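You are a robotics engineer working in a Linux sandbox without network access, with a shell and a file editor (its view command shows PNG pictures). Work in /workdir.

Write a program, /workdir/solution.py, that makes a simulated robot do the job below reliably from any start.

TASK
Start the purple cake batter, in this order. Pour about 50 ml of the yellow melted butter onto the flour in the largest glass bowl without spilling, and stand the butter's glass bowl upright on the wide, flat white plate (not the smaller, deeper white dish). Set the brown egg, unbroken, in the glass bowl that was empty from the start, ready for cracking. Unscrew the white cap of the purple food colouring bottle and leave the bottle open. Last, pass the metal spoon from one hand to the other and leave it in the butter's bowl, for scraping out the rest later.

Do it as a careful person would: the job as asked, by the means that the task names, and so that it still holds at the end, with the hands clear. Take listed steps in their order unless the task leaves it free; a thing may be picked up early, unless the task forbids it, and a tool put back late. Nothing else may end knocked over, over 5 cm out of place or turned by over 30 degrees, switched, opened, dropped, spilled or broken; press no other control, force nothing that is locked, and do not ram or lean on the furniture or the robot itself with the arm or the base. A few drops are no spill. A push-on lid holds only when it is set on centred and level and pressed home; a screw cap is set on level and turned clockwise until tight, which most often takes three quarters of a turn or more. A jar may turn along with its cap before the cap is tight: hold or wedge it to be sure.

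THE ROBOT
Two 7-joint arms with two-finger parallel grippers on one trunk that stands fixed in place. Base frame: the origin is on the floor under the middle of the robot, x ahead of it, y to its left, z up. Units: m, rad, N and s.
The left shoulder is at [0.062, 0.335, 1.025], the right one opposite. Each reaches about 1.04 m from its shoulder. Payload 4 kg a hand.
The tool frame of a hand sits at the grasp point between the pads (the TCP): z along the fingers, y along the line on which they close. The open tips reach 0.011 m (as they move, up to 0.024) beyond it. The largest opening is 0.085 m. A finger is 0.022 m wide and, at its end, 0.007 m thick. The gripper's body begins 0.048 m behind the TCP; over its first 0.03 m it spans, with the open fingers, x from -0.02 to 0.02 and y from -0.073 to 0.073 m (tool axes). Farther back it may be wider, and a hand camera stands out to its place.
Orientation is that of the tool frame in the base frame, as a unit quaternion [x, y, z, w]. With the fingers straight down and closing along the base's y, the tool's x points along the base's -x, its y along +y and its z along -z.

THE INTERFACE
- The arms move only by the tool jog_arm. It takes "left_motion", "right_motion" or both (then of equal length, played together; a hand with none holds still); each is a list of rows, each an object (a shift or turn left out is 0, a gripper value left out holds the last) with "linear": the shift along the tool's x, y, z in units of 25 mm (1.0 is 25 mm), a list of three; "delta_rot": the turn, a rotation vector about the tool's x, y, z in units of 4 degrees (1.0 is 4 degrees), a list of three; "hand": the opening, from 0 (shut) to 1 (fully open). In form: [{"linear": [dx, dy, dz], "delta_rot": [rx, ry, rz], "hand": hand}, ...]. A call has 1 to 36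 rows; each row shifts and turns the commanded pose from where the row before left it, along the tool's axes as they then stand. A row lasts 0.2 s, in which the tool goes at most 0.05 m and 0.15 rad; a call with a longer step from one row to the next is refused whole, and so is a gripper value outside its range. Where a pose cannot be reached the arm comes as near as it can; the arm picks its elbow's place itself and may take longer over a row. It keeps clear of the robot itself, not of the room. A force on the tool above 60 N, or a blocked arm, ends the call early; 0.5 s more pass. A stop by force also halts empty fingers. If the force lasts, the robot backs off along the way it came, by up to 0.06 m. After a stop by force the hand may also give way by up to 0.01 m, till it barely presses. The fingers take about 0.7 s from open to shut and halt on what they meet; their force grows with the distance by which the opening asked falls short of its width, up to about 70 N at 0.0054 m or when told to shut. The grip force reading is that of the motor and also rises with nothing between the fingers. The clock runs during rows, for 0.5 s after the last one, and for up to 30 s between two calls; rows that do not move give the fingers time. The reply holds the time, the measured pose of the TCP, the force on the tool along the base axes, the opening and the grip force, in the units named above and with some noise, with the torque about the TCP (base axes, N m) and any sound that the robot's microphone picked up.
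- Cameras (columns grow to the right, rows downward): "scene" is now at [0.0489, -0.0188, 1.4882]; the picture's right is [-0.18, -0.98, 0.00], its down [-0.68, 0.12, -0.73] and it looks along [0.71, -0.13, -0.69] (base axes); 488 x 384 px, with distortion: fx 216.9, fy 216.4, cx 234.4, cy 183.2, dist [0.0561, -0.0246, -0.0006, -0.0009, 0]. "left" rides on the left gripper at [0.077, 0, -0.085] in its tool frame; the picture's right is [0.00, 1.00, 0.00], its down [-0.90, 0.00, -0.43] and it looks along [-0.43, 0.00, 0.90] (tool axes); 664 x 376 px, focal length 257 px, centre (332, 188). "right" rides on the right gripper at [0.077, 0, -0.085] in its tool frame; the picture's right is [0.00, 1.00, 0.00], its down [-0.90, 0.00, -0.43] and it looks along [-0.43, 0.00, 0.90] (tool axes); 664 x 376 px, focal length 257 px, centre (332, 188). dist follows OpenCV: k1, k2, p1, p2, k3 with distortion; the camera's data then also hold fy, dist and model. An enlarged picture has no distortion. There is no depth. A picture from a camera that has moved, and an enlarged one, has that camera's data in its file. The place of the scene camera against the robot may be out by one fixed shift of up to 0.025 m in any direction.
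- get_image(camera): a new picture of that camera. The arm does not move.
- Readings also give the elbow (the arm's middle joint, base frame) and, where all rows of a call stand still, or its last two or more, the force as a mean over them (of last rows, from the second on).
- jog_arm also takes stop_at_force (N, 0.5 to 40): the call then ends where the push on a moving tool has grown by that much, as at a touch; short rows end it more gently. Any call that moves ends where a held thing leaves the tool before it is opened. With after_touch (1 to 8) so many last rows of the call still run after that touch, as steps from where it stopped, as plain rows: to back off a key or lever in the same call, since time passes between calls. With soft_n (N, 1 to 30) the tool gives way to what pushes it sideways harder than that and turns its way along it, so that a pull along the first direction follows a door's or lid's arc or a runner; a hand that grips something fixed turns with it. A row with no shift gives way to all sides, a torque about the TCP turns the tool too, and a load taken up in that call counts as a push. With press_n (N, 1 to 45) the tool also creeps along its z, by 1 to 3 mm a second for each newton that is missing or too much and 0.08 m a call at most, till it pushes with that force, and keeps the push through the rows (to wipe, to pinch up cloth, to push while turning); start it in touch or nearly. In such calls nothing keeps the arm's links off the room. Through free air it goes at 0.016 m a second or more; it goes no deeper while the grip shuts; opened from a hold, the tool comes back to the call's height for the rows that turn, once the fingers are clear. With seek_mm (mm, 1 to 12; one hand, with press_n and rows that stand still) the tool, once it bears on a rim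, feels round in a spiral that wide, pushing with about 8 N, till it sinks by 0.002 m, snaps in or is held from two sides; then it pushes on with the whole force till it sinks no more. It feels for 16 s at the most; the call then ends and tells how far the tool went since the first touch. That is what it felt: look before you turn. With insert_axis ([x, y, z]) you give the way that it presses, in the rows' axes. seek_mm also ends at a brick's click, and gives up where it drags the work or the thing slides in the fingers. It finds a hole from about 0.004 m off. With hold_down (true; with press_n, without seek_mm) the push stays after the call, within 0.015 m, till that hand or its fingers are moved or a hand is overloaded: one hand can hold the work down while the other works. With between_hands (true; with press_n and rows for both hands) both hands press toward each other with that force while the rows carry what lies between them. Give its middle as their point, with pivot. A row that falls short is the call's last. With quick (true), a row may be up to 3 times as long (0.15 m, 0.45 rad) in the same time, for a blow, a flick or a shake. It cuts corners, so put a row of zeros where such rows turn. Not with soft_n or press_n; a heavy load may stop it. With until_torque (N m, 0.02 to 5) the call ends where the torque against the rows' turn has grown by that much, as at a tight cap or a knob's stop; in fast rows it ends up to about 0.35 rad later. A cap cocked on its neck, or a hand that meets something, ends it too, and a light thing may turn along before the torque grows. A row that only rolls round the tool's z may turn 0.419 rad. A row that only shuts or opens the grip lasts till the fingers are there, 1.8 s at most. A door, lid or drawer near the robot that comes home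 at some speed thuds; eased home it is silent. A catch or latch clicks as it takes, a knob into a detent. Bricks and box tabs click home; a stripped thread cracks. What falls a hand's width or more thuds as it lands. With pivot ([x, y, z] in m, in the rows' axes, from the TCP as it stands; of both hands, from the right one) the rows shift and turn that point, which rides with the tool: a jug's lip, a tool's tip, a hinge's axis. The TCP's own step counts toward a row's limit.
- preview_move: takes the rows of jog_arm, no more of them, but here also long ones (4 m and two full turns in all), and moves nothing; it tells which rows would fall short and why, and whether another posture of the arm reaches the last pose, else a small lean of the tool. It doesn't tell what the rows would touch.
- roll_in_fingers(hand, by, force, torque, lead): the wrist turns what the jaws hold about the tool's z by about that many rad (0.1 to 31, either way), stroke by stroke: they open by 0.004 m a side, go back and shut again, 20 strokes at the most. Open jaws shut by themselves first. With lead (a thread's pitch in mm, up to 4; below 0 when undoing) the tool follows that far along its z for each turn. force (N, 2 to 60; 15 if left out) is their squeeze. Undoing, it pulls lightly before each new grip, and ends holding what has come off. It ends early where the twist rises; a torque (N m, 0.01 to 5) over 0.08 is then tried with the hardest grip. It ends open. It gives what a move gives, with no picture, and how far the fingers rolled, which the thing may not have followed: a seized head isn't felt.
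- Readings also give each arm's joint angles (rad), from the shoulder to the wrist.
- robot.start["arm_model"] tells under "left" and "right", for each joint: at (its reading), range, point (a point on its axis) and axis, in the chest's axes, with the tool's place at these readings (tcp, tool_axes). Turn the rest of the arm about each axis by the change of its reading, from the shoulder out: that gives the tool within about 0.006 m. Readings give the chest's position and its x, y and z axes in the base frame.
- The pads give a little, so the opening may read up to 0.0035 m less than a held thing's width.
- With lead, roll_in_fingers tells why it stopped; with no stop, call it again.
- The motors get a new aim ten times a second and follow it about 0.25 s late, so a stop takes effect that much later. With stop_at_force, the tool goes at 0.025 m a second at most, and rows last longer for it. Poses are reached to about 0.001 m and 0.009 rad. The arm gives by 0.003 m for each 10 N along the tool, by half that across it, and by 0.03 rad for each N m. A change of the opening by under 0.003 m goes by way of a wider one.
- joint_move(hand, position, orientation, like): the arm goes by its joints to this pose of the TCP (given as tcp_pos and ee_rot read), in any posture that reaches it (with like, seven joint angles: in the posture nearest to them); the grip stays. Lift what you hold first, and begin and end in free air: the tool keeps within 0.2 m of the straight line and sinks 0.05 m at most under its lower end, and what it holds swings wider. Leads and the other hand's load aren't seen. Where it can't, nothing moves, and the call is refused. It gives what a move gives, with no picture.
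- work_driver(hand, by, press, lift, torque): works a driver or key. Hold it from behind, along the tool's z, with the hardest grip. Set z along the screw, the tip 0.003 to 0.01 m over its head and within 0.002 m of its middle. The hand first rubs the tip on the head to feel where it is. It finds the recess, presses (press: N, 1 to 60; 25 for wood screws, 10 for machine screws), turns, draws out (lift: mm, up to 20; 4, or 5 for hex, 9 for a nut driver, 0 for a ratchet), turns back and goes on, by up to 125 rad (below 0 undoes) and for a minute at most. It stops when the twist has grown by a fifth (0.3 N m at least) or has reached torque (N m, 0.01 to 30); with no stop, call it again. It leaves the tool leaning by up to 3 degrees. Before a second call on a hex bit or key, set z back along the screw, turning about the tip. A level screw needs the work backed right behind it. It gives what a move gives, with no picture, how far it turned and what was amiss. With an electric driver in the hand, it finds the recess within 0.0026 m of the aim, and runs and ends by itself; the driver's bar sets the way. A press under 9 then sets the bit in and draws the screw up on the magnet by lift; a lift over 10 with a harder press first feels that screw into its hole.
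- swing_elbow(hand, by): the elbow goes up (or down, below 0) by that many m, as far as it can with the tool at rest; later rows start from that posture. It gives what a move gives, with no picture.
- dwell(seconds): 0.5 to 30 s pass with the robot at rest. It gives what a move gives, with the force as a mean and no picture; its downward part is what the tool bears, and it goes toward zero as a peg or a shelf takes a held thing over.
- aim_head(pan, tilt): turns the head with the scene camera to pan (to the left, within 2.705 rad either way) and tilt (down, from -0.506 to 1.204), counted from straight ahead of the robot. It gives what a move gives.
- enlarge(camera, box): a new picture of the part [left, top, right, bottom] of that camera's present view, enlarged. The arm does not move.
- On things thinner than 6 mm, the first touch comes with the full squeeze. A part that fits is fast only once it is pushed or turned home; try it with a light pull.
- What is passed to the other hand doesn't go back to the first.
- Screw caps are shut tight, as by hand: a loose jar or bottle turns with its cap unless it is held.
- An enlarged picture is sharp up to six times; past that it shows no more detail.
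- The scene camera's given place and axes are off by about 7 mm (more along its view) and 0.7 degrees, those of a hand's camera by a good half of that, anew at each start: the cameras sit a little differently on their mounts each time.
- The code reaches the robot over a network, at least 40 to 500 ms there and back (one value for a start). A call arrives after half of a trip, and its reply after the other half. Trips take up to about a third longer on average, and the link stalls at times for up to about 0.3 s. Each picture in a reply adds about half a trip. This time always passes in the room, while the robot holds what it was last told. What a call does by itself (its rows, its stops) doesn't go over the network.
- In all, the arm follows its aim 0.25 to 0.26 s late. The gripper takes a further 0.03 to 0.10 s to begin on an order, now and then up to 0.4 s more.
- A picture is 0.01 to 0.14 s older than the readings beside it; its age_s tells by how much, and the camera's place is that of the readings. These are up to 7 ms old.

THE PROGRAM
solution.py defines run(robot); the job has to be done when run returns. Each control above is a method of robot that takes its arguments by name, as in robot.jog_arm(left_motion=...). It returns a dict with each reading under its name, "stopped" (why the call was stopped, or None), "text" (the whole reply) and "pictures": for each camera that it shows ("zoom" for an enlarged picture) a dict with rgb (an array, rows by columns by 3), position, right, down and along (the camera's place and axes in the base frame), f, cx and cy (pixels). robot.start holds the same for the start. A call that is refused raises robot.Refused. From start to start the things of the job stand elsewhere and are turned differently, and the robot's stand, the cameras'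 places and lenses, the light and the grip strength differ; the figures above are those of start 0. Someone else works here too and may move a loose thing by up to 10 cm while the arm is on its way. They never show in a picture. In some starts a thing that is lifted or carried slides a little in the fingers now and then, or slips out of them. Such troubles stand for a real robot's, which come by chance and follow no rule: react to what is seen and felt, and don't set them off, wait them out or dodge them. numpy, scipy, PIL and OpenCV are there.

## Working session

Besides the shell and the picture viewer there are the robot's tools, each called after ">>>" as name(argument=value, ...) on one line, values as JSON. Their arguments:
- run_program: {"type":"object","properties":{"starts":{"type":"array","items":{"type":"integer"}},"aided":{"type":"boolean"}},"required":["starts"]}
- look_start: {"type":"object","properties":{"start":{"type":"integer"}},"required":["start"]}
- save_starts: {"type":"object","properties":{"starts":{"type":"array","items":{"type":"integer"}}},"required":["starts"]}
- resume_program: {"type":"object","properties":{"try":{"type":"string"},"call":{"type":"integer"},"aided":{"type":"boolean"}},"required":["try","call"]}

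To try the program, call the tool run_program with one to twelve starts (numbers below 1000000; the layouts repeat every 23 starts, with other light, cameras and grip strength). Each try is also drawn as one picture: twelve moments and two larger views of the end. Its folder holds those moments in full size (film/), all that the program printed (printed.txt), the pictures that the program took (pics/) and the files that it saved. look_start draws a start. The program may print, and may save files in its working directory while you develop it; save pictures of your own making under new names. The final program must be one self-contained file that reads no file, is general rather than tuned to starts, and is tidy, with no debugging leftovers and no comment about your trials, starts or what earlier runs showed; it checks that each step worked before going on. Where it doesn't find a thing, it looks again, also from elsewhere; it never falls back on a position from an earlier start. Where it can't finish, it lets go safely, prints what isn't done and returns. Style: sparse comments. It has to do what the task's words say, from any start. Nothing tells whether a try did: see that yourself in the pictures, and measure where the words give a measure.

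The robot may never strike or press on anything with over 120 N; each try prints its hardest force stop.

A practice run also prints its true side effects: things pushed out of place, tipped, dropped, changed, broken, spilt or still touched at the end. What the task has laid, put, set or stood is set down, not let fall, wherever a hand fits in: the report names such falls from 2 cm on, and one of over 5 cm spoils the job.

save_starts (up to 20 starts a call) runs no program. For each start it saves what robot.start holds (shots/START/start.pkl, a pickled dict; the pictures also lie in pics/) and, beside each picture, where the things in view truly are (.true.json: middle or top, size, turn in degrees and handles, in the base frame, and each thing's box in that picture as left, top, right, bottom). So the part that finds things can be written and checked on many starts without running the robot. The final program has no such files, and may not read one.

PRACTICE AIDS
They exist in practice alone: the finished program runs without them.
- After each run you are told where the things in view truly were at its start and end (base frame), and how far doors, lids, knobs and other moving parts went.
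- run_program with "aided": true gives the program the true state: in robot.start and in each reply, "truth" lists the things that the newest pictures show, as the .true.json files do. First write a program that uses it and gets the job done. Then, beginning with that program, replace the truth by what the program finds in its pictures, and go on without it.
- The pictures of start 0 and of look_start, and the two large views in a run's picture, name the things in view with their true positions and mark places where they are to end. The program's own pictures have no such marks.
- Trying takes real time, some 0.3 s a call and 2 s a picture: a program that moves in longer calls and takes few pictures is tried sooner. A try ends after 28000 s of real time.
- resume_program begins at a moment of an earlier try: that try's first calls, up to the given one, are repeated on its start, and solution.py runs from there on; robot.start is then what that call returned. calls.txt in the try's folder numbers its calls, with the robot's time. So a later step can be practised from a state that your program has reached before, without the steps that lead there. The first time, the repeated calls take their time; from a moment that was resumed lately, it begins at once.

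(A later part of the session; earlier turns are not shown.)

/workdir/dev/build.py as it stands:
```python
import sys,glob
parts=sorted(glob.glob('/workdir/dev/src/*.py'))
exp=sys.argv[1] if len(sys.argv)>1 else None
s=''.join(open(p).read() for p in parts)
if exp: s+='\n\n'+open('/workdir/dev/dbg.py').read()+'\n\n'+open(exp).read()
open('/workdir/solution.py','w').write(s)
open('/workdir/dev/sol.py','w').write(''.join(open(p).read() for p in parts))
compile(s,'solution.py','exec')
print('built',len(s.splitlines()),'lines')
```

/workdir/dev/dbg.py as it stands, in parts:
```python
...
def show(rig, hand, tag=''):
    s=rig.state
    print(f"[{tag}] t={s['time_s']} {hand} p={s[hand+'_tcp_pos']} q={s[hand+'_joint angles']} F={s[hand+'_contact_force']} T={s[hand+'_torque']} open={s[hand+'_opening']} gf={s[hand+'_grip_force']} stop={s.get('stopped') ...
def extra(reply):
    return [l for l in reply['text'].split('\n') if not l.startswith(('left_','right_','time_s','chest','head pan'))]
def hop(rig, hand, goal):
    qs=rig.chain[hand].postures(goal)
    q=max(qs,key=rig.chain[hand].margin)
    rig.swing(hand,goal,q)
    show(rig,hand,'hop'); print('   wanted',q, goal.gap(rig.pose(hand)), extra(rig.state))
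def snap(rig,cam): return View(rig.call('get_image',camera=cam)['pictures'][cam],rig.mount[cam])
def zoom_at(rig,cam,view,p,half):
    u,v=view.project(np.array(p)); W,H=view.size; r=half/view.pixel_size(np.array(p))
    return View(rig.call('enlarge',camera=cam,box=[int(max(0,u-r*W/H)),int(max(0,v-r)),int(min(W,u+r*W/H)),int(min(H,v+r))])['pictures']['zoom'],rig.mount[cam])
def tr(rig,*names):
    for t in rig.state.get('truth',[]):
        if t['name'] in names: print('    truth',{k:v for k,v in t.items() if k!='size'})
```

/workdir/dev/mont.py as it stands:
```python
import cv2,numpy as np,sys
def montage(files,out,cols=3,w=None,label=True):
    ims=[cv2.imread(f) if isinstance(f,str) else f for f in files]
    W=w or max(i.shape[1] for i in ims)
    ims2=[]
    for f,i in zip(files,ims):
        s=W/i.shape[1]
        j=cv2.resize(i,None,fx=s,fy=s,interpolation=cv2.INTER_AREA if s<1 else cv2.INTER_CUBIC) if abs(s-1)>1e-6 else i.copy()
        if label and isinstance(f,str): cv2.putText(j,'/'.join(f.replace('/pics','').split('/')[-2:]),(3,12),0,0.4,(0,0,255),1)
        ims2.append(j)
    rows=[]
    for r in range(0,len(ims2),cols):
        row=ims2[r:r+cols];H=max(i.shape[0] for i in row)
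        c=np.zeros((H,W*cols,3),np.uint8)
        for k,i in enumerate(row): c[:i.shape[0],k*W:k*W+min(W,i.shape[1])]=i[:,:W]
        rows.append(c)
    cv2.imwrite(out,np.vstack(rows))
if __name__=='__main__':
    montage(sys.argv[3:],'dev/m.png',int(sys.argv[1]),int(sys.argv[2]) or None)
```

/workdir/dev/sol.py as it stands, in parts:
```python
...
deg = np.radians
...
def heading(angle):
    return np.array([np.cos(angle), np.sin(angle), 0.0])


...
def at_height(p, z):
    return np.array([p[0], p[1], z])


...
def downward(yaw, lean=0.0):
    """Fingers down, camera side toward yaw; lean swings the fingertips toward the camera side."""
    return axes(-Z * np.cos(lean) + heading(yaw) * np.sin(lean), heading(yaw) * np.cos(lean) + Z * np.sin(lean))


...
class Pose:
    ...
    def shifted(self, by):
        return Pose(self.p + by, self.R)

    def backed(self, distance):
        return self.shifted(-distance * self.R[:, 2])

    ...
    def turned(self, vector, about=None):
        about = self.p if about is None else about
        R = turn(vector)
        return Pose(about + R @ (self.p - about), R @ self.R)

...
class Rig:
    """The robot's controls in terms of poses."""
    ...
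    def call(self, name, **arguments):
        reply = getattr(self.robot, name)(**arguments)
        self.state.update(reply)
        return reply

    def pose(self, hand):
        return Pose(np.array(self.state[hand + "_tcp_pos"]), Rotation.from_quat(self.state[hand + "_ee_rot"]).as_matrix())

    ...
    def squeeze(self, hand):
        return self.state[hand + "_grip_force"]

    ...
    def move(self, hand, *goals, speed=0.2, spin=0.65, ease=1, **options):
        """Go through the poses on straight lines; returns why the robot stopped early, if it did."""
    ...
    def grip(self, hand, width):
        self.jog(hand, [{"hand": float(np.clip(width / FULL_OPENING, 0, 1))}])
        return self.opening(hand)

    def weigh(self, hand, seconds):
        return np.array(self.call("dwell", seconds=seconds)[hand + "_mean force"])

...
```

View /workdir/dev/m.png

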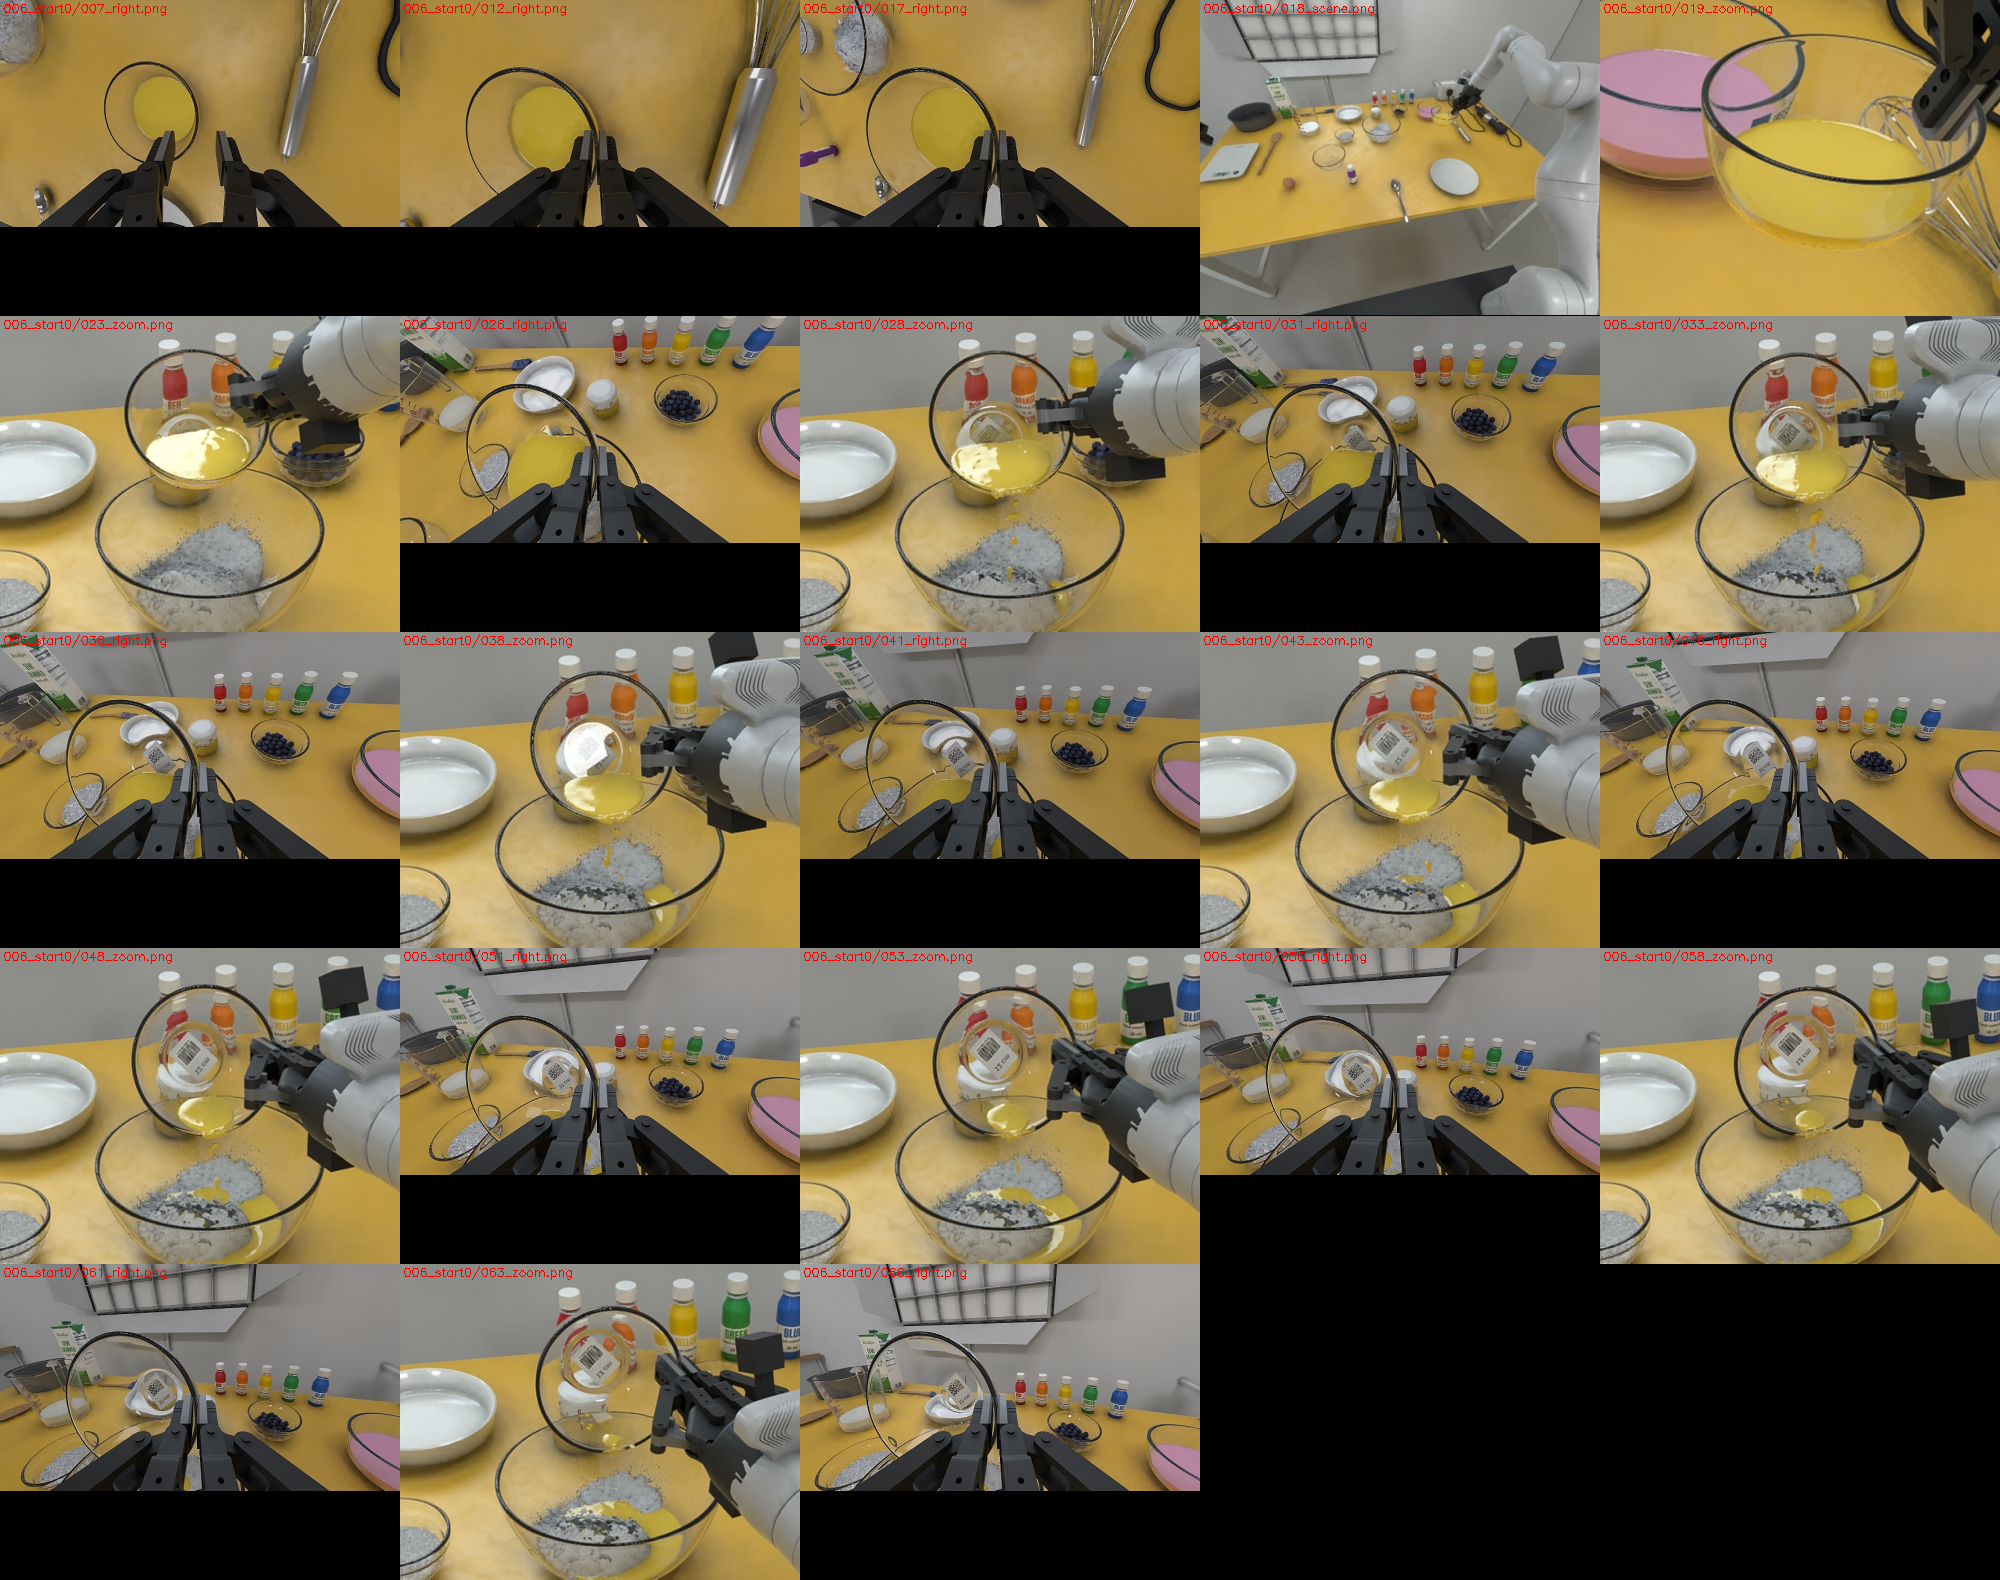

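```bash
cd /workdir; ls -l --time-style=full-iso runs/006_start0/pics/*.png | awk '{print $7,$9}' | sed 's/\.[0-9]* / /' | head -40; ls -l --time-style=full-iso runs/006_start0/ runs/006_start0/film | awk '{print $7,$9}'; cat runs/006_start0/calls.txt | tr '\n' ';'
```

```text
00:00:00 runs/006_start0/pics/000_left.png
00:00:00 runs/006_start0/pics/000_right.png
00:00:00 runs/006_start0/pics/000_scene.png
00:00:00 runs/006_start0/pics/007_right.png
00:00:00 runs/006_start0/pics/012_right.png
00:00:00 runs/006_start0/pics/017_right.png
00:00:00 runs/006_start0/pics/018_scene.png
00:00:00 runs/006_start0/pics/019_zoom.png
00:00:00 runs/006_start0/pics/023_zoom.png
00:00:00 runs/006_start0/pics/026_right.png
00:00:00 runs/006_start0/pics/028_zoom.png
00:00:00 runs/006_start0/pics/031_right.png
00:00:00 runs/006_start0/pics/033_zoom.png
00:00:00 runs/006_start0/pics/036_right.png
00:00:00 runs/006_start0/pics/038_zoom.png
00:00:00 runs/006_start0/pics/041_right.png
00:00:00 runs/006_start0/pics/043_zoom.png
00:00:00 runs/006_start0/pics/046_right.png
00:00:00 runs/006_start0/pics/048_zoom.png
00:00:00 runs/006_start0/pics/051_right.png
00:00:00 runs/006_start0/pics/053_zoom.png
00:00:00 runs/006_start0/pics/056_right.png
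00:00:00 runs/006_start0/pics/058_zoom.png
00:00:00 runs/006_start0/pics/061_right.png
00:00:00 runs/006_start0/pics/063_zoom.png
00:00:00 runs/006_start0/pics/066_right.png
 
 
00:00:00.000000000 calls.txt
19:51:03.395521276 film
00:00:00.000000000 film.png
19:49:26.473446683 pics
19:49:23.515525761 printed.txt
19:29:41.757186346 solution.py
 
 
 
00:00:00.000000000 00_0s.png
00:00:00.000000000 01_15s.png
00:00:00.000000000 02_29s.png
00:00:00.000000000 03_56s.png
00:00:00.000000000 04_56s.png
00:00:00.000000000 05_80s.png
00:00:00.000000000 06_98s.png
00:00:00.000000000 07_133s.png
00:00:00.000000000 08_151s.png
00:00:00.000000000 09_186s.png
00:00:00.000000000 10_204s.png
00:00:00.000000000 11_222s.png
1 7.3 s joint_move;2 14.7 s joint_move;3 15.9 s jog_arm;4 17.8 s jog_arm;5 18.0 s get_image;6 28.7 s dwell;7 30.6 s jog_arm;8 32.1 s jog_arm;9 32.2 s get_image;10 35.0 s jog_arm;11 55.7 s dwell;12 55.8 s get_image;13 56.1 s get_image;14 56.4 s enlarge;15 61.1 s jog_arm;16 63.7 s jog_arm;17 63.9 s enlarge;18 79.7 s dwell;19 79.8 s get_image;20 82.1 s jog_arm;21 82.3 s enlarge;22 98.0 s dwell;23 98.2 s get_image;24 99.8 s jog_arm;25 100.0 s enlarge;26 115.7 s dwell;27 115.9 s get_image;28 117.4 s jog_arm;29 117.6 s enlarge;30 133.3 s dwell;31 133.5 s get_image;32 135.1 s jog_arm;33 135.2 s enlarge;34 151.0 s dwell;35 151.2 s get_image;36 152.7 s jog_arm;37 152.9 s enlarge;38 168.6 s dwell;39 168.8 s get_image;40 170.4 s jog_arm;41 170.5 s enlarge;42 186.3 s dwell;43 186.4 s get_image;44 188.2 s jog_arm;45 188.4 s enlarge;46 204.1 s dwell;47 204.3 s get_image;48 206.0 s jog_arm;49 206.2 s enlarge;50 222.0 s dwell;51 222.1 s get_image;
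```

```bash
cd /workdir; cat >> dev/dbg.py <<'E'
import time as _time
_call=Rig.call
def _timed(self,name,**a):
    t=_time.time(); s=self.state['time_s']; r=_call(self,name,**a)
    with open('wall.txt','a') as f: f.write(f"{_time.strftime('%H:%M:%S')} {name} sim {self.state['time_s']-s:.1f} wall {_time.time()-t:.1f}\n")
    return r
Rig.call=_timed
E
cat > dev/e3.py <<'E'
def egg(rig,T):
    h='left'; E=np.array(T['egg']['centre']); S=np.array(T['spare glass bowl']['centre'])
    G=Pose(at_height(E,0.885),downward(0,0.15))
    hop(rig,h,G.backed(0.2)); snap(rig,h)
    rig.move(h,G.backed(0.07)); snap(rig,h)
    rig.move(h,G,speed=0.08); show(rig,h); snap(rig,h)
    for w in (0.05,0.0435,0.040):
        rig.grip(h,w); show(rig,h,w); print(extra(rig.state))
        if rig.squeeze(h)>4: break
    rig.move(h,G.shifted(0.1*Z),speed=0.1); show(rig,h,'up'); snap(rig,h); tr(rig,'egg')
    P=Pose(at_height(S,0.90),G.R)
    rig.move(h,P.shifted(0.085*Z)); snap(rig,h); rig.move(h,P,speed=0.08); snap(rig,h)
    print(rig.move(h,P.shifted(-0.025*Z),speed=0.01,ease=0,stop_at_force=2)); show(rig,h,'down'); print(extra(rig.state)); snap(rig,h); tr(rig,'egg')
    rig.grip(h,0.056); show(rig,h); rig.move(h,P.shifted(0.12*Z),speed=0.08); snap(rig,h); tr(rig,'egg','spare glass bowl')
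def cap(rig,T):
    Bo=np.array(T['food colouring bottle']['centre'])
    yaw=deg(-50)
    H=Pose(at_height(Bo,0.901),downward(yaw,deg(78))).backed(0.006)
    hop(rig,'left',H.backed(0.07).shifted(0.2*Z)); snap(rig,'left')
    rig.move('left',H.backed(0.07)); show(rig,'left'); snap(rig,'left')
    rig.move('left',H,speed=0.06); rig.grip('left',0); show(rig,'left','hold'); snap(rig,'left'); tr(rig,'food colouring bottle')
    C=Pose(at_height(Bo,0.957),downward(yaw-0.7))
    hop(rig,'right',C.backed(0.15)); rig.grip('right',0.04)
    rig.move('right',C.backed(0.04)); snap(rig,'right')
    rig.move('right',C,speed=0.05); show(rig,'right'); snap(rig,'right'); snap(rig,'left')
    for k in range(4):
        r=rig.call('roll_in_fingers',hand='right',by=-3.1,force=40,lead=-3,torque=1.5); print(extra(r)); show(rig,'right'); show(rig,'left'); print(r['right_ee_rot'])
        snap(rig,'left'); tr(rig,'food colouring bottle','bottle cap')
        if rig.squeeze('right')>5: break
    sv=snap(rig,'scene'); zoom_at(rig,'scene',sv,C.p,0.12)
    print(rig.move('right',C.backed(0.05),speed=0.02,stop_at_force=6)); show(rig,'right'); snap(rig,'left'); snap(rig,'right'); tr(rig,'food colouring bottle','bottle cap')
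def spoon(rig,T):
    s=T['spoon']; c=np.array(s['centre']); a=deg(s['yaw']); h='left'
    G=Pose(at_height(c,0.876)+0.005*heading(a),downward(a))
    hop(rig,h,G.backed(0.2)); snap(rig,h); rig.grip(h,0.035)
    rig.move(h,G.backed(0.06)); snap(rig,h)
    print(rig.move(h,G.backed(0.01),speed=0.06)); 
    print(rig.move(h,G.backed(-0.01),speed=0.01,ease=0,stop_at_force=3)); show(rig,h,'touch')
    rig.move(h,rig.pose(h).backed(0.003)); rig.grip(h,0); show(rig,h,'shut'); snap(rig,h); tr(rig,'spoon')
    rig.move(h,G.backed(0.1)); show(rig,h,'up'); snap(rig,h); tr(rig,'spoon')
    M=Pose(np.array([0.5,0.0,1.12]),downward(np.pi/2))
    rig.move(h,M); show(rig,h,'shown'); print(rig.state['left_ee_rot'])
    rig.call('aim_head',pan=0,tilt=0.65)
    sv=snap(rig,'scene'); zoom_at(rig,'scene',sv,M.p,0.09); tr(rig,'spoon'); print(rig.weigh(h,3))
    rig.move(h,M.turned(Y*-0.9)); show(rig,h,'shown'); print(rig.state['left_ee_rot']); zoom_at(rig,'scene',sv,M.p,0.09); tr(rig,'spoon')
def run(robot):
    rig=Rig(robot)
    T={t['name']:t for t in robot.start['truth']}
    x=T['egg']['centre'][0]
    {0.562:egg,0.532:cap,0.328:spoon}[x](rig,T)
E
python3 dev/build.py dev/e3.py
```

```text
built 446 lines
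```

>>> run_program(starts=[0,3,4], aided=true)

```text
start 0: the program ran to its end; ended at 31 s after 20 calls; force stops 0; side effects: none; picture: runs/007_start0/film.png
truly, at the start (base frame, m): glass butter bowl middle [0.72, -0.375, 0.878], turned -65.0 degrees; large glass mixing bowl middle [0.823, -0.092, 0.895], turned 104.0 degrees; side plate middle [0.488, -0.359, 0.86], turned -71.0 degrees; egg middle [0.562, 0.322, 0.878], turned -130.0 degrees; spare glass bowl middle [0.664, 0.166, 0.88], turned 97.0 degrees; food colouring bottle middle [0.543, 0.071, 0.898], turned -150.0 degrees; spoon middle [0.42, -0.106, 0.859], turned 4.0 degrees; bottle cap middle [0.543, 0.071, 0.941], turned -150.0 degrees
truly, at the end (base frame, m): glass butter bowl middle [0.72, -0.375, 0.878], turned -65.0 degrees; large glass mixing bowl middle [0.823, -0.092, 0.895], turned 104.0 degrees; side plate middle [0.488, -0.359, 0.86], turned -71.0 degrees; egg middle [0.672, 0.196, 0.877], turned -168.0 degrees; spare glass bowl middle [0.664, 0.166, 0.88], turned 97.0 degrees; food colouring bottle middle [0.543, 0.071, 0.898], turned -150.0 degrees; spoon middle [0.42, -0.106, 0.859], turned 4.0 degrees; bottle cap middle [0.543, 0.071, 0.941], turned -150.0 degrees; glass sugar bowl middle [0.836, 0.103, 0.872], turned -90.0 degrees; measuring jug middle [0.96, 0.31, 0.922], turned 50.0 degrees; wooden spoon middle [0.8, 0.465, 0.858], turned -2.0 degrees; egg dish middle [1.065, 0.08, 0.867], turned -90.0 degrees
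truly, parts that move: kitchen scale tare button slides from 0 (shut) to 2 (open) mm: -0 at the start, -0 to -0 on the way, -0 at the end; kitchen timer dial turns from 0 (shut) to 355 (open) degrees: 0 at the start, 0 to 0 on the way, 0 at the end
.0183  0.2743  0.0038  1.4278  0.0015  1.2894 -0.0152] (0.00059270988086083, 0.006106136219183411) []
[] t=12.1 left p=[0.5615, 0.3224, 0.8835] q=[0.023, 0.529, 0.016, 1.723, -0.012, 0.744, -0.003] F=[-0.2, 0.6, 0.4] T=[0.0, 0.0, 0.02] open=0.0853 gf=0.1 stop=None
[0.05] t=13.7 left p=[0.5621, 0.3221, 0.8841] q=[0.021, 0.525, 0.014, 1.731, -0.014, 0.73, -0.002] F=[-0.5, 0.5, -0.5] T=[-0.03, -0.01, 0.02] open=0.0505 gf=0.0 stop=None
["left joints allow a turn about the tool's z of: [4.014, -4.014]"]
[0.0435] t=14.7 left p=[0.5621, 0.3221, 0.884] q=[0.023, 0.529, 0.016, 1.721, -0.012, 0.744, -0.003] F=[0.0, 0.3, -1.4] T=[0.0, 0.01, 0.01] open=0.0435 gf=0.1 stop=None
["left joints allow a turn about the tool's z of: [4.014, -4.014]"]
[0.04] t=16.1 left p=[0.5621, 0.3222, 0.8839] q=[0.024, 0.529, 0.016, 1.721, -0.012, 0.744, -0.005] F=[-0.7, -0.4, -0.7] T=[0.03, 0.02, -0.01] open=0.0415 gf=12.5 stop=None
["left joints allow a turn about the tool's z of: [4.014, -4.014]"]
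[up] t=18.2 left p=[0.5612, 0.3214, 0.986] q=[0.035, 0.398, 0.021, 1.567, 0.002, 1.021, -0.017] F=[0.3, -0.6, -0.1] T=[0.01, -0.04, -0.02] open=0.0415 gf=12.7 stop=None
    truth {'name': 'egg', 'centre': [0.561, 0.321, 0.98], 'yaw': -130.0, 'tilt': 0, 'foot_top_z': [0.952, 1.009]}
stopped in row 7 (left hand): the force on the tool changed by as much as was asked; the commanded pose now lies on the row's line, as far along as the tool got
[down] t=26.0 left p=[0.6632, 0.1666, 0.8884] q=[0.293, 0.775, 0.021, 1.225, 0.03, 0.997, -0.295] F=[-0.3, 0.1, 0.4] T=[-0.03, 0.0, 0.01] open=0.0415 gf=12.7 stop=stopped in row 7 (left hand): the force on the tool changed by as much as was asked; the commanded pose now lies on the row's line, as far along as the tool got
["left joints allow a turn about the tool's z of: [3.84, -3.316]", "stopped in row 7 (left hand): the force on the tool changed by as much as was asked; the commanded pose now lies on the row's line, as far along as the tool got"]
    truth {'name': 'egg', 'centre': [0.663, 0.167, 0.883], 'yaw': -130.0, 'tilt': 1, 'foot_top_z': [0.854, 0.912]}
[] t=28.1 left p=[0.6632, 0.1658, 0.8886] q=[0.295, 0.775, 0.021, 1.225, 0.031, 0.997, -0.297] F=[0.5, -0.3, -0.2] T=[0.06, 0.02, 0.01] open=0.0566 gf=0.1 stop=None
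    truth {'name': 'egg', 'centre': [0.672, 0.196, 0.877], 'yaw': -168.0, 'tilt': 70, 'foot_top_z': [0.84, 0.915]}
    truth {'name': 'spare glass bowl', 'centre': [0.664, 0.166, 0.88], 'yaw': 97.0, 'tilt': 0, 'foot_top_z': [0.85, 0.911]}

start 3: the program crashed; ended at 18 s after 7 calls; force stops 0; side effects: dye purple is still touched; picture: runs/007_start3/film.png
truly, at the start (base frame, m): glass butter bowl middle [0.74, -0.199, 0.878], turned 48.0 degrees; large glass mixing bowl middle [0.8, 0.001, 0.895], turned -90.0 degrees; side plate middle [0.468, -0.31, 0.86], turned -10.0 degrees; egg middle [0.532, 0.022, 0.878], turned 106.0 degrees; spare glass bowl middle [0.668, 0.344, 0.88], turned 57.0 degrees; food colouring bottle middle [0.566, 0.116, 0.898], turned -168.0 degrees; spoon middle [0.434, -0.051, 0.859], turned -77.0 degrees; bottle cap middle [0.566, 0.116, 0.941], turned -168.0 degrees
truly, at the end (base frame, m): glass butter bowl middle [0.74, -0.199, 0.878], turned 48.0 degrees; large glass mixing bowl middle [0.8, 0.001, 0.895], turned -90.0 degrees; side plate middle [0.468, -0.31, 0.86], turned -10.0 degrees; egg middle [0.532, 0.022, 0.878], turned 106.0 degrees; spare glass bowl middle [0.668, 0.344, 0.88], turned 57.0 degrees; food colouring bottle middle [0.566, 0.115, 0.898], turned -168.0 degrees; spoon middle [0.434, -0.051, 0.859], turned -77.0 degrees; bottle cap middle [0.566, 0.115, 0.942], turned -168.0 degrees; glass sugar bowl middle [0.836, 0.153, 0.872], turned -90.0 degrees
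[hop] t=10.6 left p=[0.5185, 0.1725, 1.1162] q=[-0.293, 0.218, -0.016, 2.304, 1.342, -1.155, -0.616] F=[0.4, -0.1, 0.2] T=[0.02, -0.01, 0.0] open=0.0854 gf=0.1 stop=None
   wanted [-0.2739  0.2144  0.0075  2.2992  1.3515 -1.1593 -0.6268] (0.0008014540365534373, 0.004386897379566063) []
[] t=13.0 left p=[0.5181, 0.1751, 0.918] q=[-0.281, 0.881, 0.009, 2.421, 1.133, -1.433, 0.143] F=[-0.2, 0.3, -0.2] T=[-0.05, 0.0, -0.03] open=0.0854 gf=0.1 stop=None
[hold] t=17.2 left p=[0.5625, 0.1193, 0.9021] q=[-0.133, 0.916, -0.075, 2.297, 0.944, -1.346, 0.096] F=[-0.3, -0.5, -0.2] T=[-0.02, 0.0, 0.02] open=0.0327 gf=58.0 stop=None
    truth {'name': 'food colouring bottle', 'centre': [0.566, 0.115, 0.898], 'yaw': -168.0, 'tilt': 0, 'foot_top_z': [0.85, 0.946]}
Traceback (most recent call last):
  File "solution.py", line 446, in run
    {0.562:egg,0.532:cap,0.328:spoon}[x](rig,T)
    ~~~~~~~~~~~~~~~~~~~~~~~~~~~~~~~~~~~~^^^^^^^
  File "solution.py", line 419, in cap
    hop(rig,'right',C.backed(0.15)); rig.grip('right',0.04)
    ~~~^^^^^^^^^^^^^^^^^^^^^^^^^^^^
  File "solution.py", line 378, in hop
    q=max(qs,key=rig.chain[hand].margin)
ValueError: max() iterable argument is empty

start 4: the program ran to its end; ended at 35 s after 19 calls; force stops 0; side effects: spoon is still touched; picture: runs/007_start4/film.png
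truly, at the start (base frame, m): glass butter bowl middle [0.688, -0.314, 0.878], turned 53.0 degrees; large glass mixing bowl middle [0.72, -0.079, 0.895], turned 84.0 degrees; side plate middle [0.44, -0.371, 0.86], turned -169.0 degrees; egg middle [0.328, 0.066, 0.878], turned 102.0 degrees; spare glass bowl middle [0.608, 0.333, 0.88], turned 4.0 degrees; food colouring bottle middle [0.574, -0.13, 0.898], turned -41.0 degrees; spoon middle [0.479, -0.022, 0.859], turned 112.0 degrees; bottle cap middle [0.574, -0.13, 0.941], turned -41.0 degrees
truly, at the end (base frame, m): glass butter bowl middle [0.688, -0.314, 0.878], turned 53.0 degrees; large glass mixing bowl middle [0.72, -0.079, 0.895], turned 84.0 degrees; side plate middle [0.44, -0.371, 0.86], turned -169.0 degrees; egg middle [0.328, 0.066, 0.878], turned 102.0 degrees; food colouring bottle middle [0.574, -0.13, 0.898], turned -41.0 degrees; spoon middle [0.514, -0.007, 1.109], turned 86.0 degrees; bottle cap middle [0.574, -0.13, 0.941], turned -41.0 degrees; glass sugar bowl middle [0.786, 0.103, 0.872], turned -90.0 degrees
[hop] t=15.3 left p=[0.4775, -0.0172, 1.0764] q=[0.709, 0.574, 0.038, 0.97, -0.023, 1.597, -2.632] F=[0.9, 0.4, 0.2] T=[0.0, -0.02, -0.04] open=0.0853 gf=0.1 stop=None
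   wanted [ 0.6925  0.5742  0.001   0.9734 -0.0005  1.5941 -2.6465] (0.0005710307168230985, 0.002019484931285722) []
None
stopped in row 9 (left hand): the force on the tool changed by as much as was asked; the commanded pose now lies on the row's line, as far along as the tool got
[touch] t=22.4 left p=[0.4778, -0.0173, 0.873] q=[0.712, 0.712, 0.031, 1.396, -0.019, 1.04, -2.632] F=[-0.2, 0.2, -0.1] T=[0.0, 0.04, -0.01] open=0.0353 gf=0.6 stop=stopped in row 9 (left hand): the force on the tool changed by as much as was asked; the commanded pose now lies on the row's line, as far along as the tool got
[shut] t=24.4 left p=[0.4776, -0.0172, 0.8761] q=[0.717, 0.703, 0.035, 1.403, -0.016, 1.035, -2.637] F=[0.3, 0.7, -0.6] T=[0.05, 0.03, 0.02] open=0.0074 gf=65.8 stop=None
    truth {'name': 'spoon', 'centre': [0.48, -0.022, 0.859], 'yaw': 113.0, 'tilt': 2, 'foot_top_z': [0.849, 0.868], 'handles': [[0.49, -0.046, 0.858]]}
[up] t=26.0 left p=[0.4775, -0.0175, 0.9756] q=[0.717, 0.611, 0.047, 1.232, -0.028, 1.302, -2.625] F=[-0.1, 0.3, -1.3] T=[-0.03, -0.01, -0.04] open=0.0074 gf=65.7 stop=None
    truth {'name': 'spoon', 'centre': [0.479, -0.022, 0.957], 'yaw': 113.0, 'tilt': 3, 'foot_top_z': [0.947, 0.967], 'handles': [[0.489, -0.046, 0.957]]}
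[shown] t=27.7 left p=[0.5003, 0.0003, 1.121] q=[0.632, 0.604, -0.012, 0.777, 0.002, 1.754, -2.213] F=[-0.3, 0.8, -1.4] T=[0.0, -0.04, 0.03] open=0.0074 gf=65.8 stop=None
[0.707, 0.708, -0.002, 0.004]
    truth {'name': 'spoon', 'centre': [0.501, -0.007, 1.103], 'yaw': 90.0, 'tilt': 5, 'foot_top_z': [1.085, 1.121], 'handles': [[0.501, -0.034, 1.105]]}
[-0.05 -0.17 -0.61]
[shown] t=35.0 left p=[0.5003, 0.0005, 1.1201] q=[1.381, 0.234, 0.447, 1.749, 0.885, 0.82, -3.054] F=[-0.5, 0.7, -0.4] T=[-0.02, 0.01, 0.03] open=0.0074 gf=65.7 stop=None
[0.637, 0.639, 0.305, 0.306]
    truth {'name': 'spoon', 'centre': [0.514, -0.007, 1.109], 'yaw': 86.0, 'tilt': 50, 'foot_top_z': [1.083, 1.135], 'handles': [[0.513, -0.033, 1.11]]}
```

```bash
cd /workdir; for R in $(ls -d runs/* | tail -3); do echo $R; cat $R/printed.txt | grep -v wanted; head -1 $R/wall.txt; tail -1 $R/wall.txt; awk '{n[$2]++;s[$2]+=$4;w[$2]+=$6} END{for(k in n) print k,n[k],s[k],w[k]}' $R/wall.txt; done
```

```text
runs/007_start0
[hop] t=8.1 left p=[0.5317, 0.3216, 1.0829] q=[0.033, 0.271, 0.019, 1.433, 0.0, 1.285, -0.01] F=[0.2, -0.7, 0.1] T=[-0.01, 0.0, 0.0] open=0.0853 gf=0.1 stop=None
[] t=12.1 left p=[0.5615, 0.3224, 0.8835] q=[0.023, 0.529, 0.016, 1.723, -0.012, 0.744, -0.003] F=[-0.2, 0.6, 0.4] T=[0.0, 0.0, 0.02] open=0.0853 gf=0.1 stop=None
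[0.05] t=13.7 left p=[0.5621, 0.3221, 0.8841] q=[0.021, 0.525, 0.014, 1.731, -0.014, 0.73, -0.002] F=[-0.5, 0.5, -0.5] T=[-0.03, -0.01, 0.02] open=0.0505 gf=0.0 stop=None
["left joints allow a turn about the tool's z of: [4.014, -4.014]"]
[0.0435] t=14.7 left p=[0.5621, 0.3221, 0.884] q=[0.023, 0.529, 0.016, 1.721, -0.012, 0.744, -0.003] F=[0.0, 0.3, -1.4] T=[0.0, 0.01, 0.01] open=0.0435 gf=0.1 stop=None
["left joints allow a turn about the tool's z of: [4.014, -4.014]"]
[0.04] t=16.1 left p=[0.5621, 0.3222, 0.8839] q=[0.024, 0.529, 0.016, 1.721, -0.012, 0.744, -0.005] F=[-0.7, -0.4, -0.7] T=[0.03, 0.02, -0.01] open=0.0415 gf=12.5 stop=None
["left joints allow a turn about the tool's z of: [4.014, -4.014]"]
[up] t=18.2 left p=[0.5612, 0.3214, 0.986] q=[0.035, 0.398, 0.021, 1.567, 0.002, 1.021, -0.017] F=[0.3, -0.6, -0.1] T=[0.01, -0.04, -0.02] open=0.0415 gf=12.7 stop=None
    truth {'name': 'egg', 'centre': [0.561, 0.321, 0.98], 'yaw': -130.0, 'tilt': 0, 'foot_top_z': [0.952, 1.009]}
stopped in row 7 (left hand): the force on the tool changed by as much as was asked; the commanded pose now lies on the row's line, as far along as the tool got
[down] t=26.0 left p=[0.6632, 0.1666, 0.8884] q=[0.293, 0.775, 0.021, 1.225, 0.03, 0.997, -0.295] F=[-0.3, 0.1, 0.4] T=[-0.03, 0.0, 0.01] open=0.0415 gf=12.7 stop=stopped in row 7 (left hand): the force on the tool changed by as much as was asked; the commanded pose now lies on the row's line, as far along as the tool got
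["left joints allow a turn about the tool's z of: [3.84, -3.316]", "stopped in row 7 (left hand): the force on the tool changed by as much as was asked; the commanded pose now lies on the row's line, as far along as the tool got"]
    truth {'name': 'egg', 'centre': [0.663, 0.167, 0.883], 'yaw': -130.0, 'tilt': 1, 'foot_top_z': [0.854, 0.912]}
[] t=28.1 left p=[0.6632, 0.1658, 0.8886] q=[0.295, 0.775, 0.021, 1.225, 0.031, 0.997, -0.297] F=[0.5, -0.3, -0.2] T=[0.06, 0.02, 0.01] open=0.0566 gf=0.1 stop=None
    truth {'name': 'egg', 'centre': [0.672, 0.196, 0.877], 'yaw': -168.0, 'tilt': 70, 'foot_top_z': [0.84, 0.915]}
    truth {'name': 'spare glass bowl', 'centre': [0.664, 0.166, 0.88], 'yaw': 97.0, 'tilt': 0, 'foot_top_z': [0.85, 0.911]}
19:56:11 joint_move sim 8.1 wall 7.2
19:56:48 get_image sim 0.0 wall 0.7
get_image 8 0 8
jog_arm 11 22.7 28.6
joint_move 1 8.1 7.2
runs/007_start3
[hop] t=10.6 left p=[0.5185, 0.1725, 1.1162] q=[-0.293, 0.218, -0.016, 2.304, 1.342, -1.155, -0.616] F=[0.4, -0.1, 0.2] T=[0.02, -0.01, 0.0] open=0.0854 gf=0.1 stop=None
[] t=13.0 left p=[0.5181, 0.1751, 0.918] q=[-0.281, 0.881, 0.009, 2.421, 1.133, -1.433, 0.143] F=[-0.2, 0.3, -0.2] T=[-0.05, 0.0, -0.03] open=0.0854 gf=0.1 stop=None
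[hold] t=17.2 left p=[0.5625, 0.1193, 0.9021] q=[-0.133, 0.916, -0.075, 2.297, 0.944, -1.346, 0.096] F=[-0.3, -0.5, -0.2] T=[-0.02, 0.0, 0.02] open=0.0327 gf=58.0 stop=None
    truth {'name': 'food colouring bottle', 'centre': [0.566, 0.115, 0.898], 'yaw': -168.0, 'tilt': 0, 'foot_top_z': [0.85, 0.946]}
Traceback (most recent call last):
  File "solution.py", line 446, in run
    {0.562:egg,0.532:cap,0.328:spoon}[x](rig,T)
    ~~~~~~~~~~~~~~~~~~~~~~~~~~~~~~~~~~~~^^^^^^^
  File "solution.py", line 419, in cap
    hop(rig,'right',C.backed(0.15)); rig.grip('right',0.04)
    ~~~^^^^^^^^^^^^^^^^^^^^^^^^^^^^
  File "solution.py", line 378, in hop
    q=max(qs,key=rig.chain[hand].margin)
ValueError: max() iterable argument is empty
19:56:16 joint_move sim 10.6 wall 10.4
19:56:28 get_image sim 0.0 wall 2.0
get_image 3 0 5.3
jog_arm 3 6.6 6.4
joint_move 1 10.6 10.4
runs/007_start4
[hop] t=15.3 left p=[0.4775, -0.0172, 1.0764] q=[0.709, 0.574, 0.038, 0.97, -0.023, 1.597, -2.632] F=[0.9, 0.4, 0.2] T=[0.0, -0.02, -0.04] open=0.0853 gf=0.1 stop=None
None
stopped in row 9 (left hand): the force on the tool changed by as much as was asked; the commanded pose now lies on the row's line, as far along as the tool got
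[touch] t=22.4 left p=[0.4778, -0.0173, 0.873] q=[0.712, 0.712, 0.031, 1.396, -0.019, 1.04, -2.632] F=[-0.2, 0.2, -0.1] T=[0.0, 0.04, -0.01] open=0.0353 gf=0.6 stop=stopped in row 9 (left hand): the force on the tool changed by as much as was asked; the commanded pose now lies on the row's line, as far along as the tool got
[shut] t=24.4 left p=[0.4776, -0.0172, 0.8761] q=[0.717, 0.703, 0.035, 1.403, -0.016, 1.035, -2.637] F=[0.3, 0.7, -0.6] T=[0.05, 0.03, 0.02] open=0.0074 gf=65.8 stop=None
    truth {'name': 'spoon', 'centre': [0.48, -0.022, 0.859], 'yaw': 113.0, 'tilt': 2, 'foot_top_z': [0.849, 0.868], 'handles': [[0.49, -0.046, 0.858]]}
[up] t=26.0 left p=[0.4775, -0.0175, 0.9756] q=[0.717, 0.611, 0.047, 1.232, -0.028, 1.302, -2.625] F=[-0.1, 0.3, -1.3] T=[-0.03, -0.01, -0.04] open=0.0074 gf=65.7 stop=None
    truth {'name': 'spoon', 'centre': [0.479, -0.022, 0.957], 'yaw': 113.0, 'tilt': 3, 'foot_top_z': [0.947, 0.967], 'handles': [[0.489, -0.046, 0.957]]}
[shown] t=27.7 left p=[0.5003, 0.0003, 1.121] q=[0.632, 0.604, -0.012, 0.777, 0.002, 1.754, -2.213] F=[-0.3, 0.8, -1.4] T=[0.0, -0.04, 0.03] open=0.0074 gf=65.8 stop=None
[0.707, 0.708, -0.002, 0.004]
    truth {'name': 'spoon', 'centre': [0.501, -0.007, 1.103], 'yaw': 90.0, 'tilt': 5, 'foot_top_z': [1.085, 1.121], 'handles': [[0.501, -0.034, 1.105]]}
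[-0.05 -0.17 -0.61]
[shown] t=35.0 left p=[0.5003, 0.0005, 1.1201] q=[1.381, 0.234, 0.447, 1.749, 0.885, 0.82, -3.054] F=[-0.5, 0.7, -0.4] T=[-0.02, 0.01, 0.03] open=0.0074 gf=65.7 stop=None
[0.637, 0.639, 0.305, 0.306]
    truth {'name': 'spoon', 'centre': [0.514, -0.007, 1.109], 'yaw': 86.0, 'tilt': 50, 'foot_top_z': [1.083, 1.135], 'handles': [[0.513, -0.033, 1.11]]}
19:56:19 joint_move sim 15.3 wall 14.6
19:56:52 enlarge sim 0.0 wall 1.3
get_image 5 0 5.6
jog_arm 9 14.6 18.8
joint_move 1 15.3 14.6
aim_head 1 1.3 2
dwell 1 3.8 5
enlarge 2 0 2.3
```

```bash
cd /workdir; python3 dev/mont.py 4 480 $(ls runs/007_start0/pics/*.png | tail -n +4 | sed -n '1p;2p;3p;4p;7p;8p') $(ls runs/007_start3/pics/*.png | tail -n +4) $(ls runs/007_start4/pics/*.png | tail -n +4)
```

```text
(no output)
```

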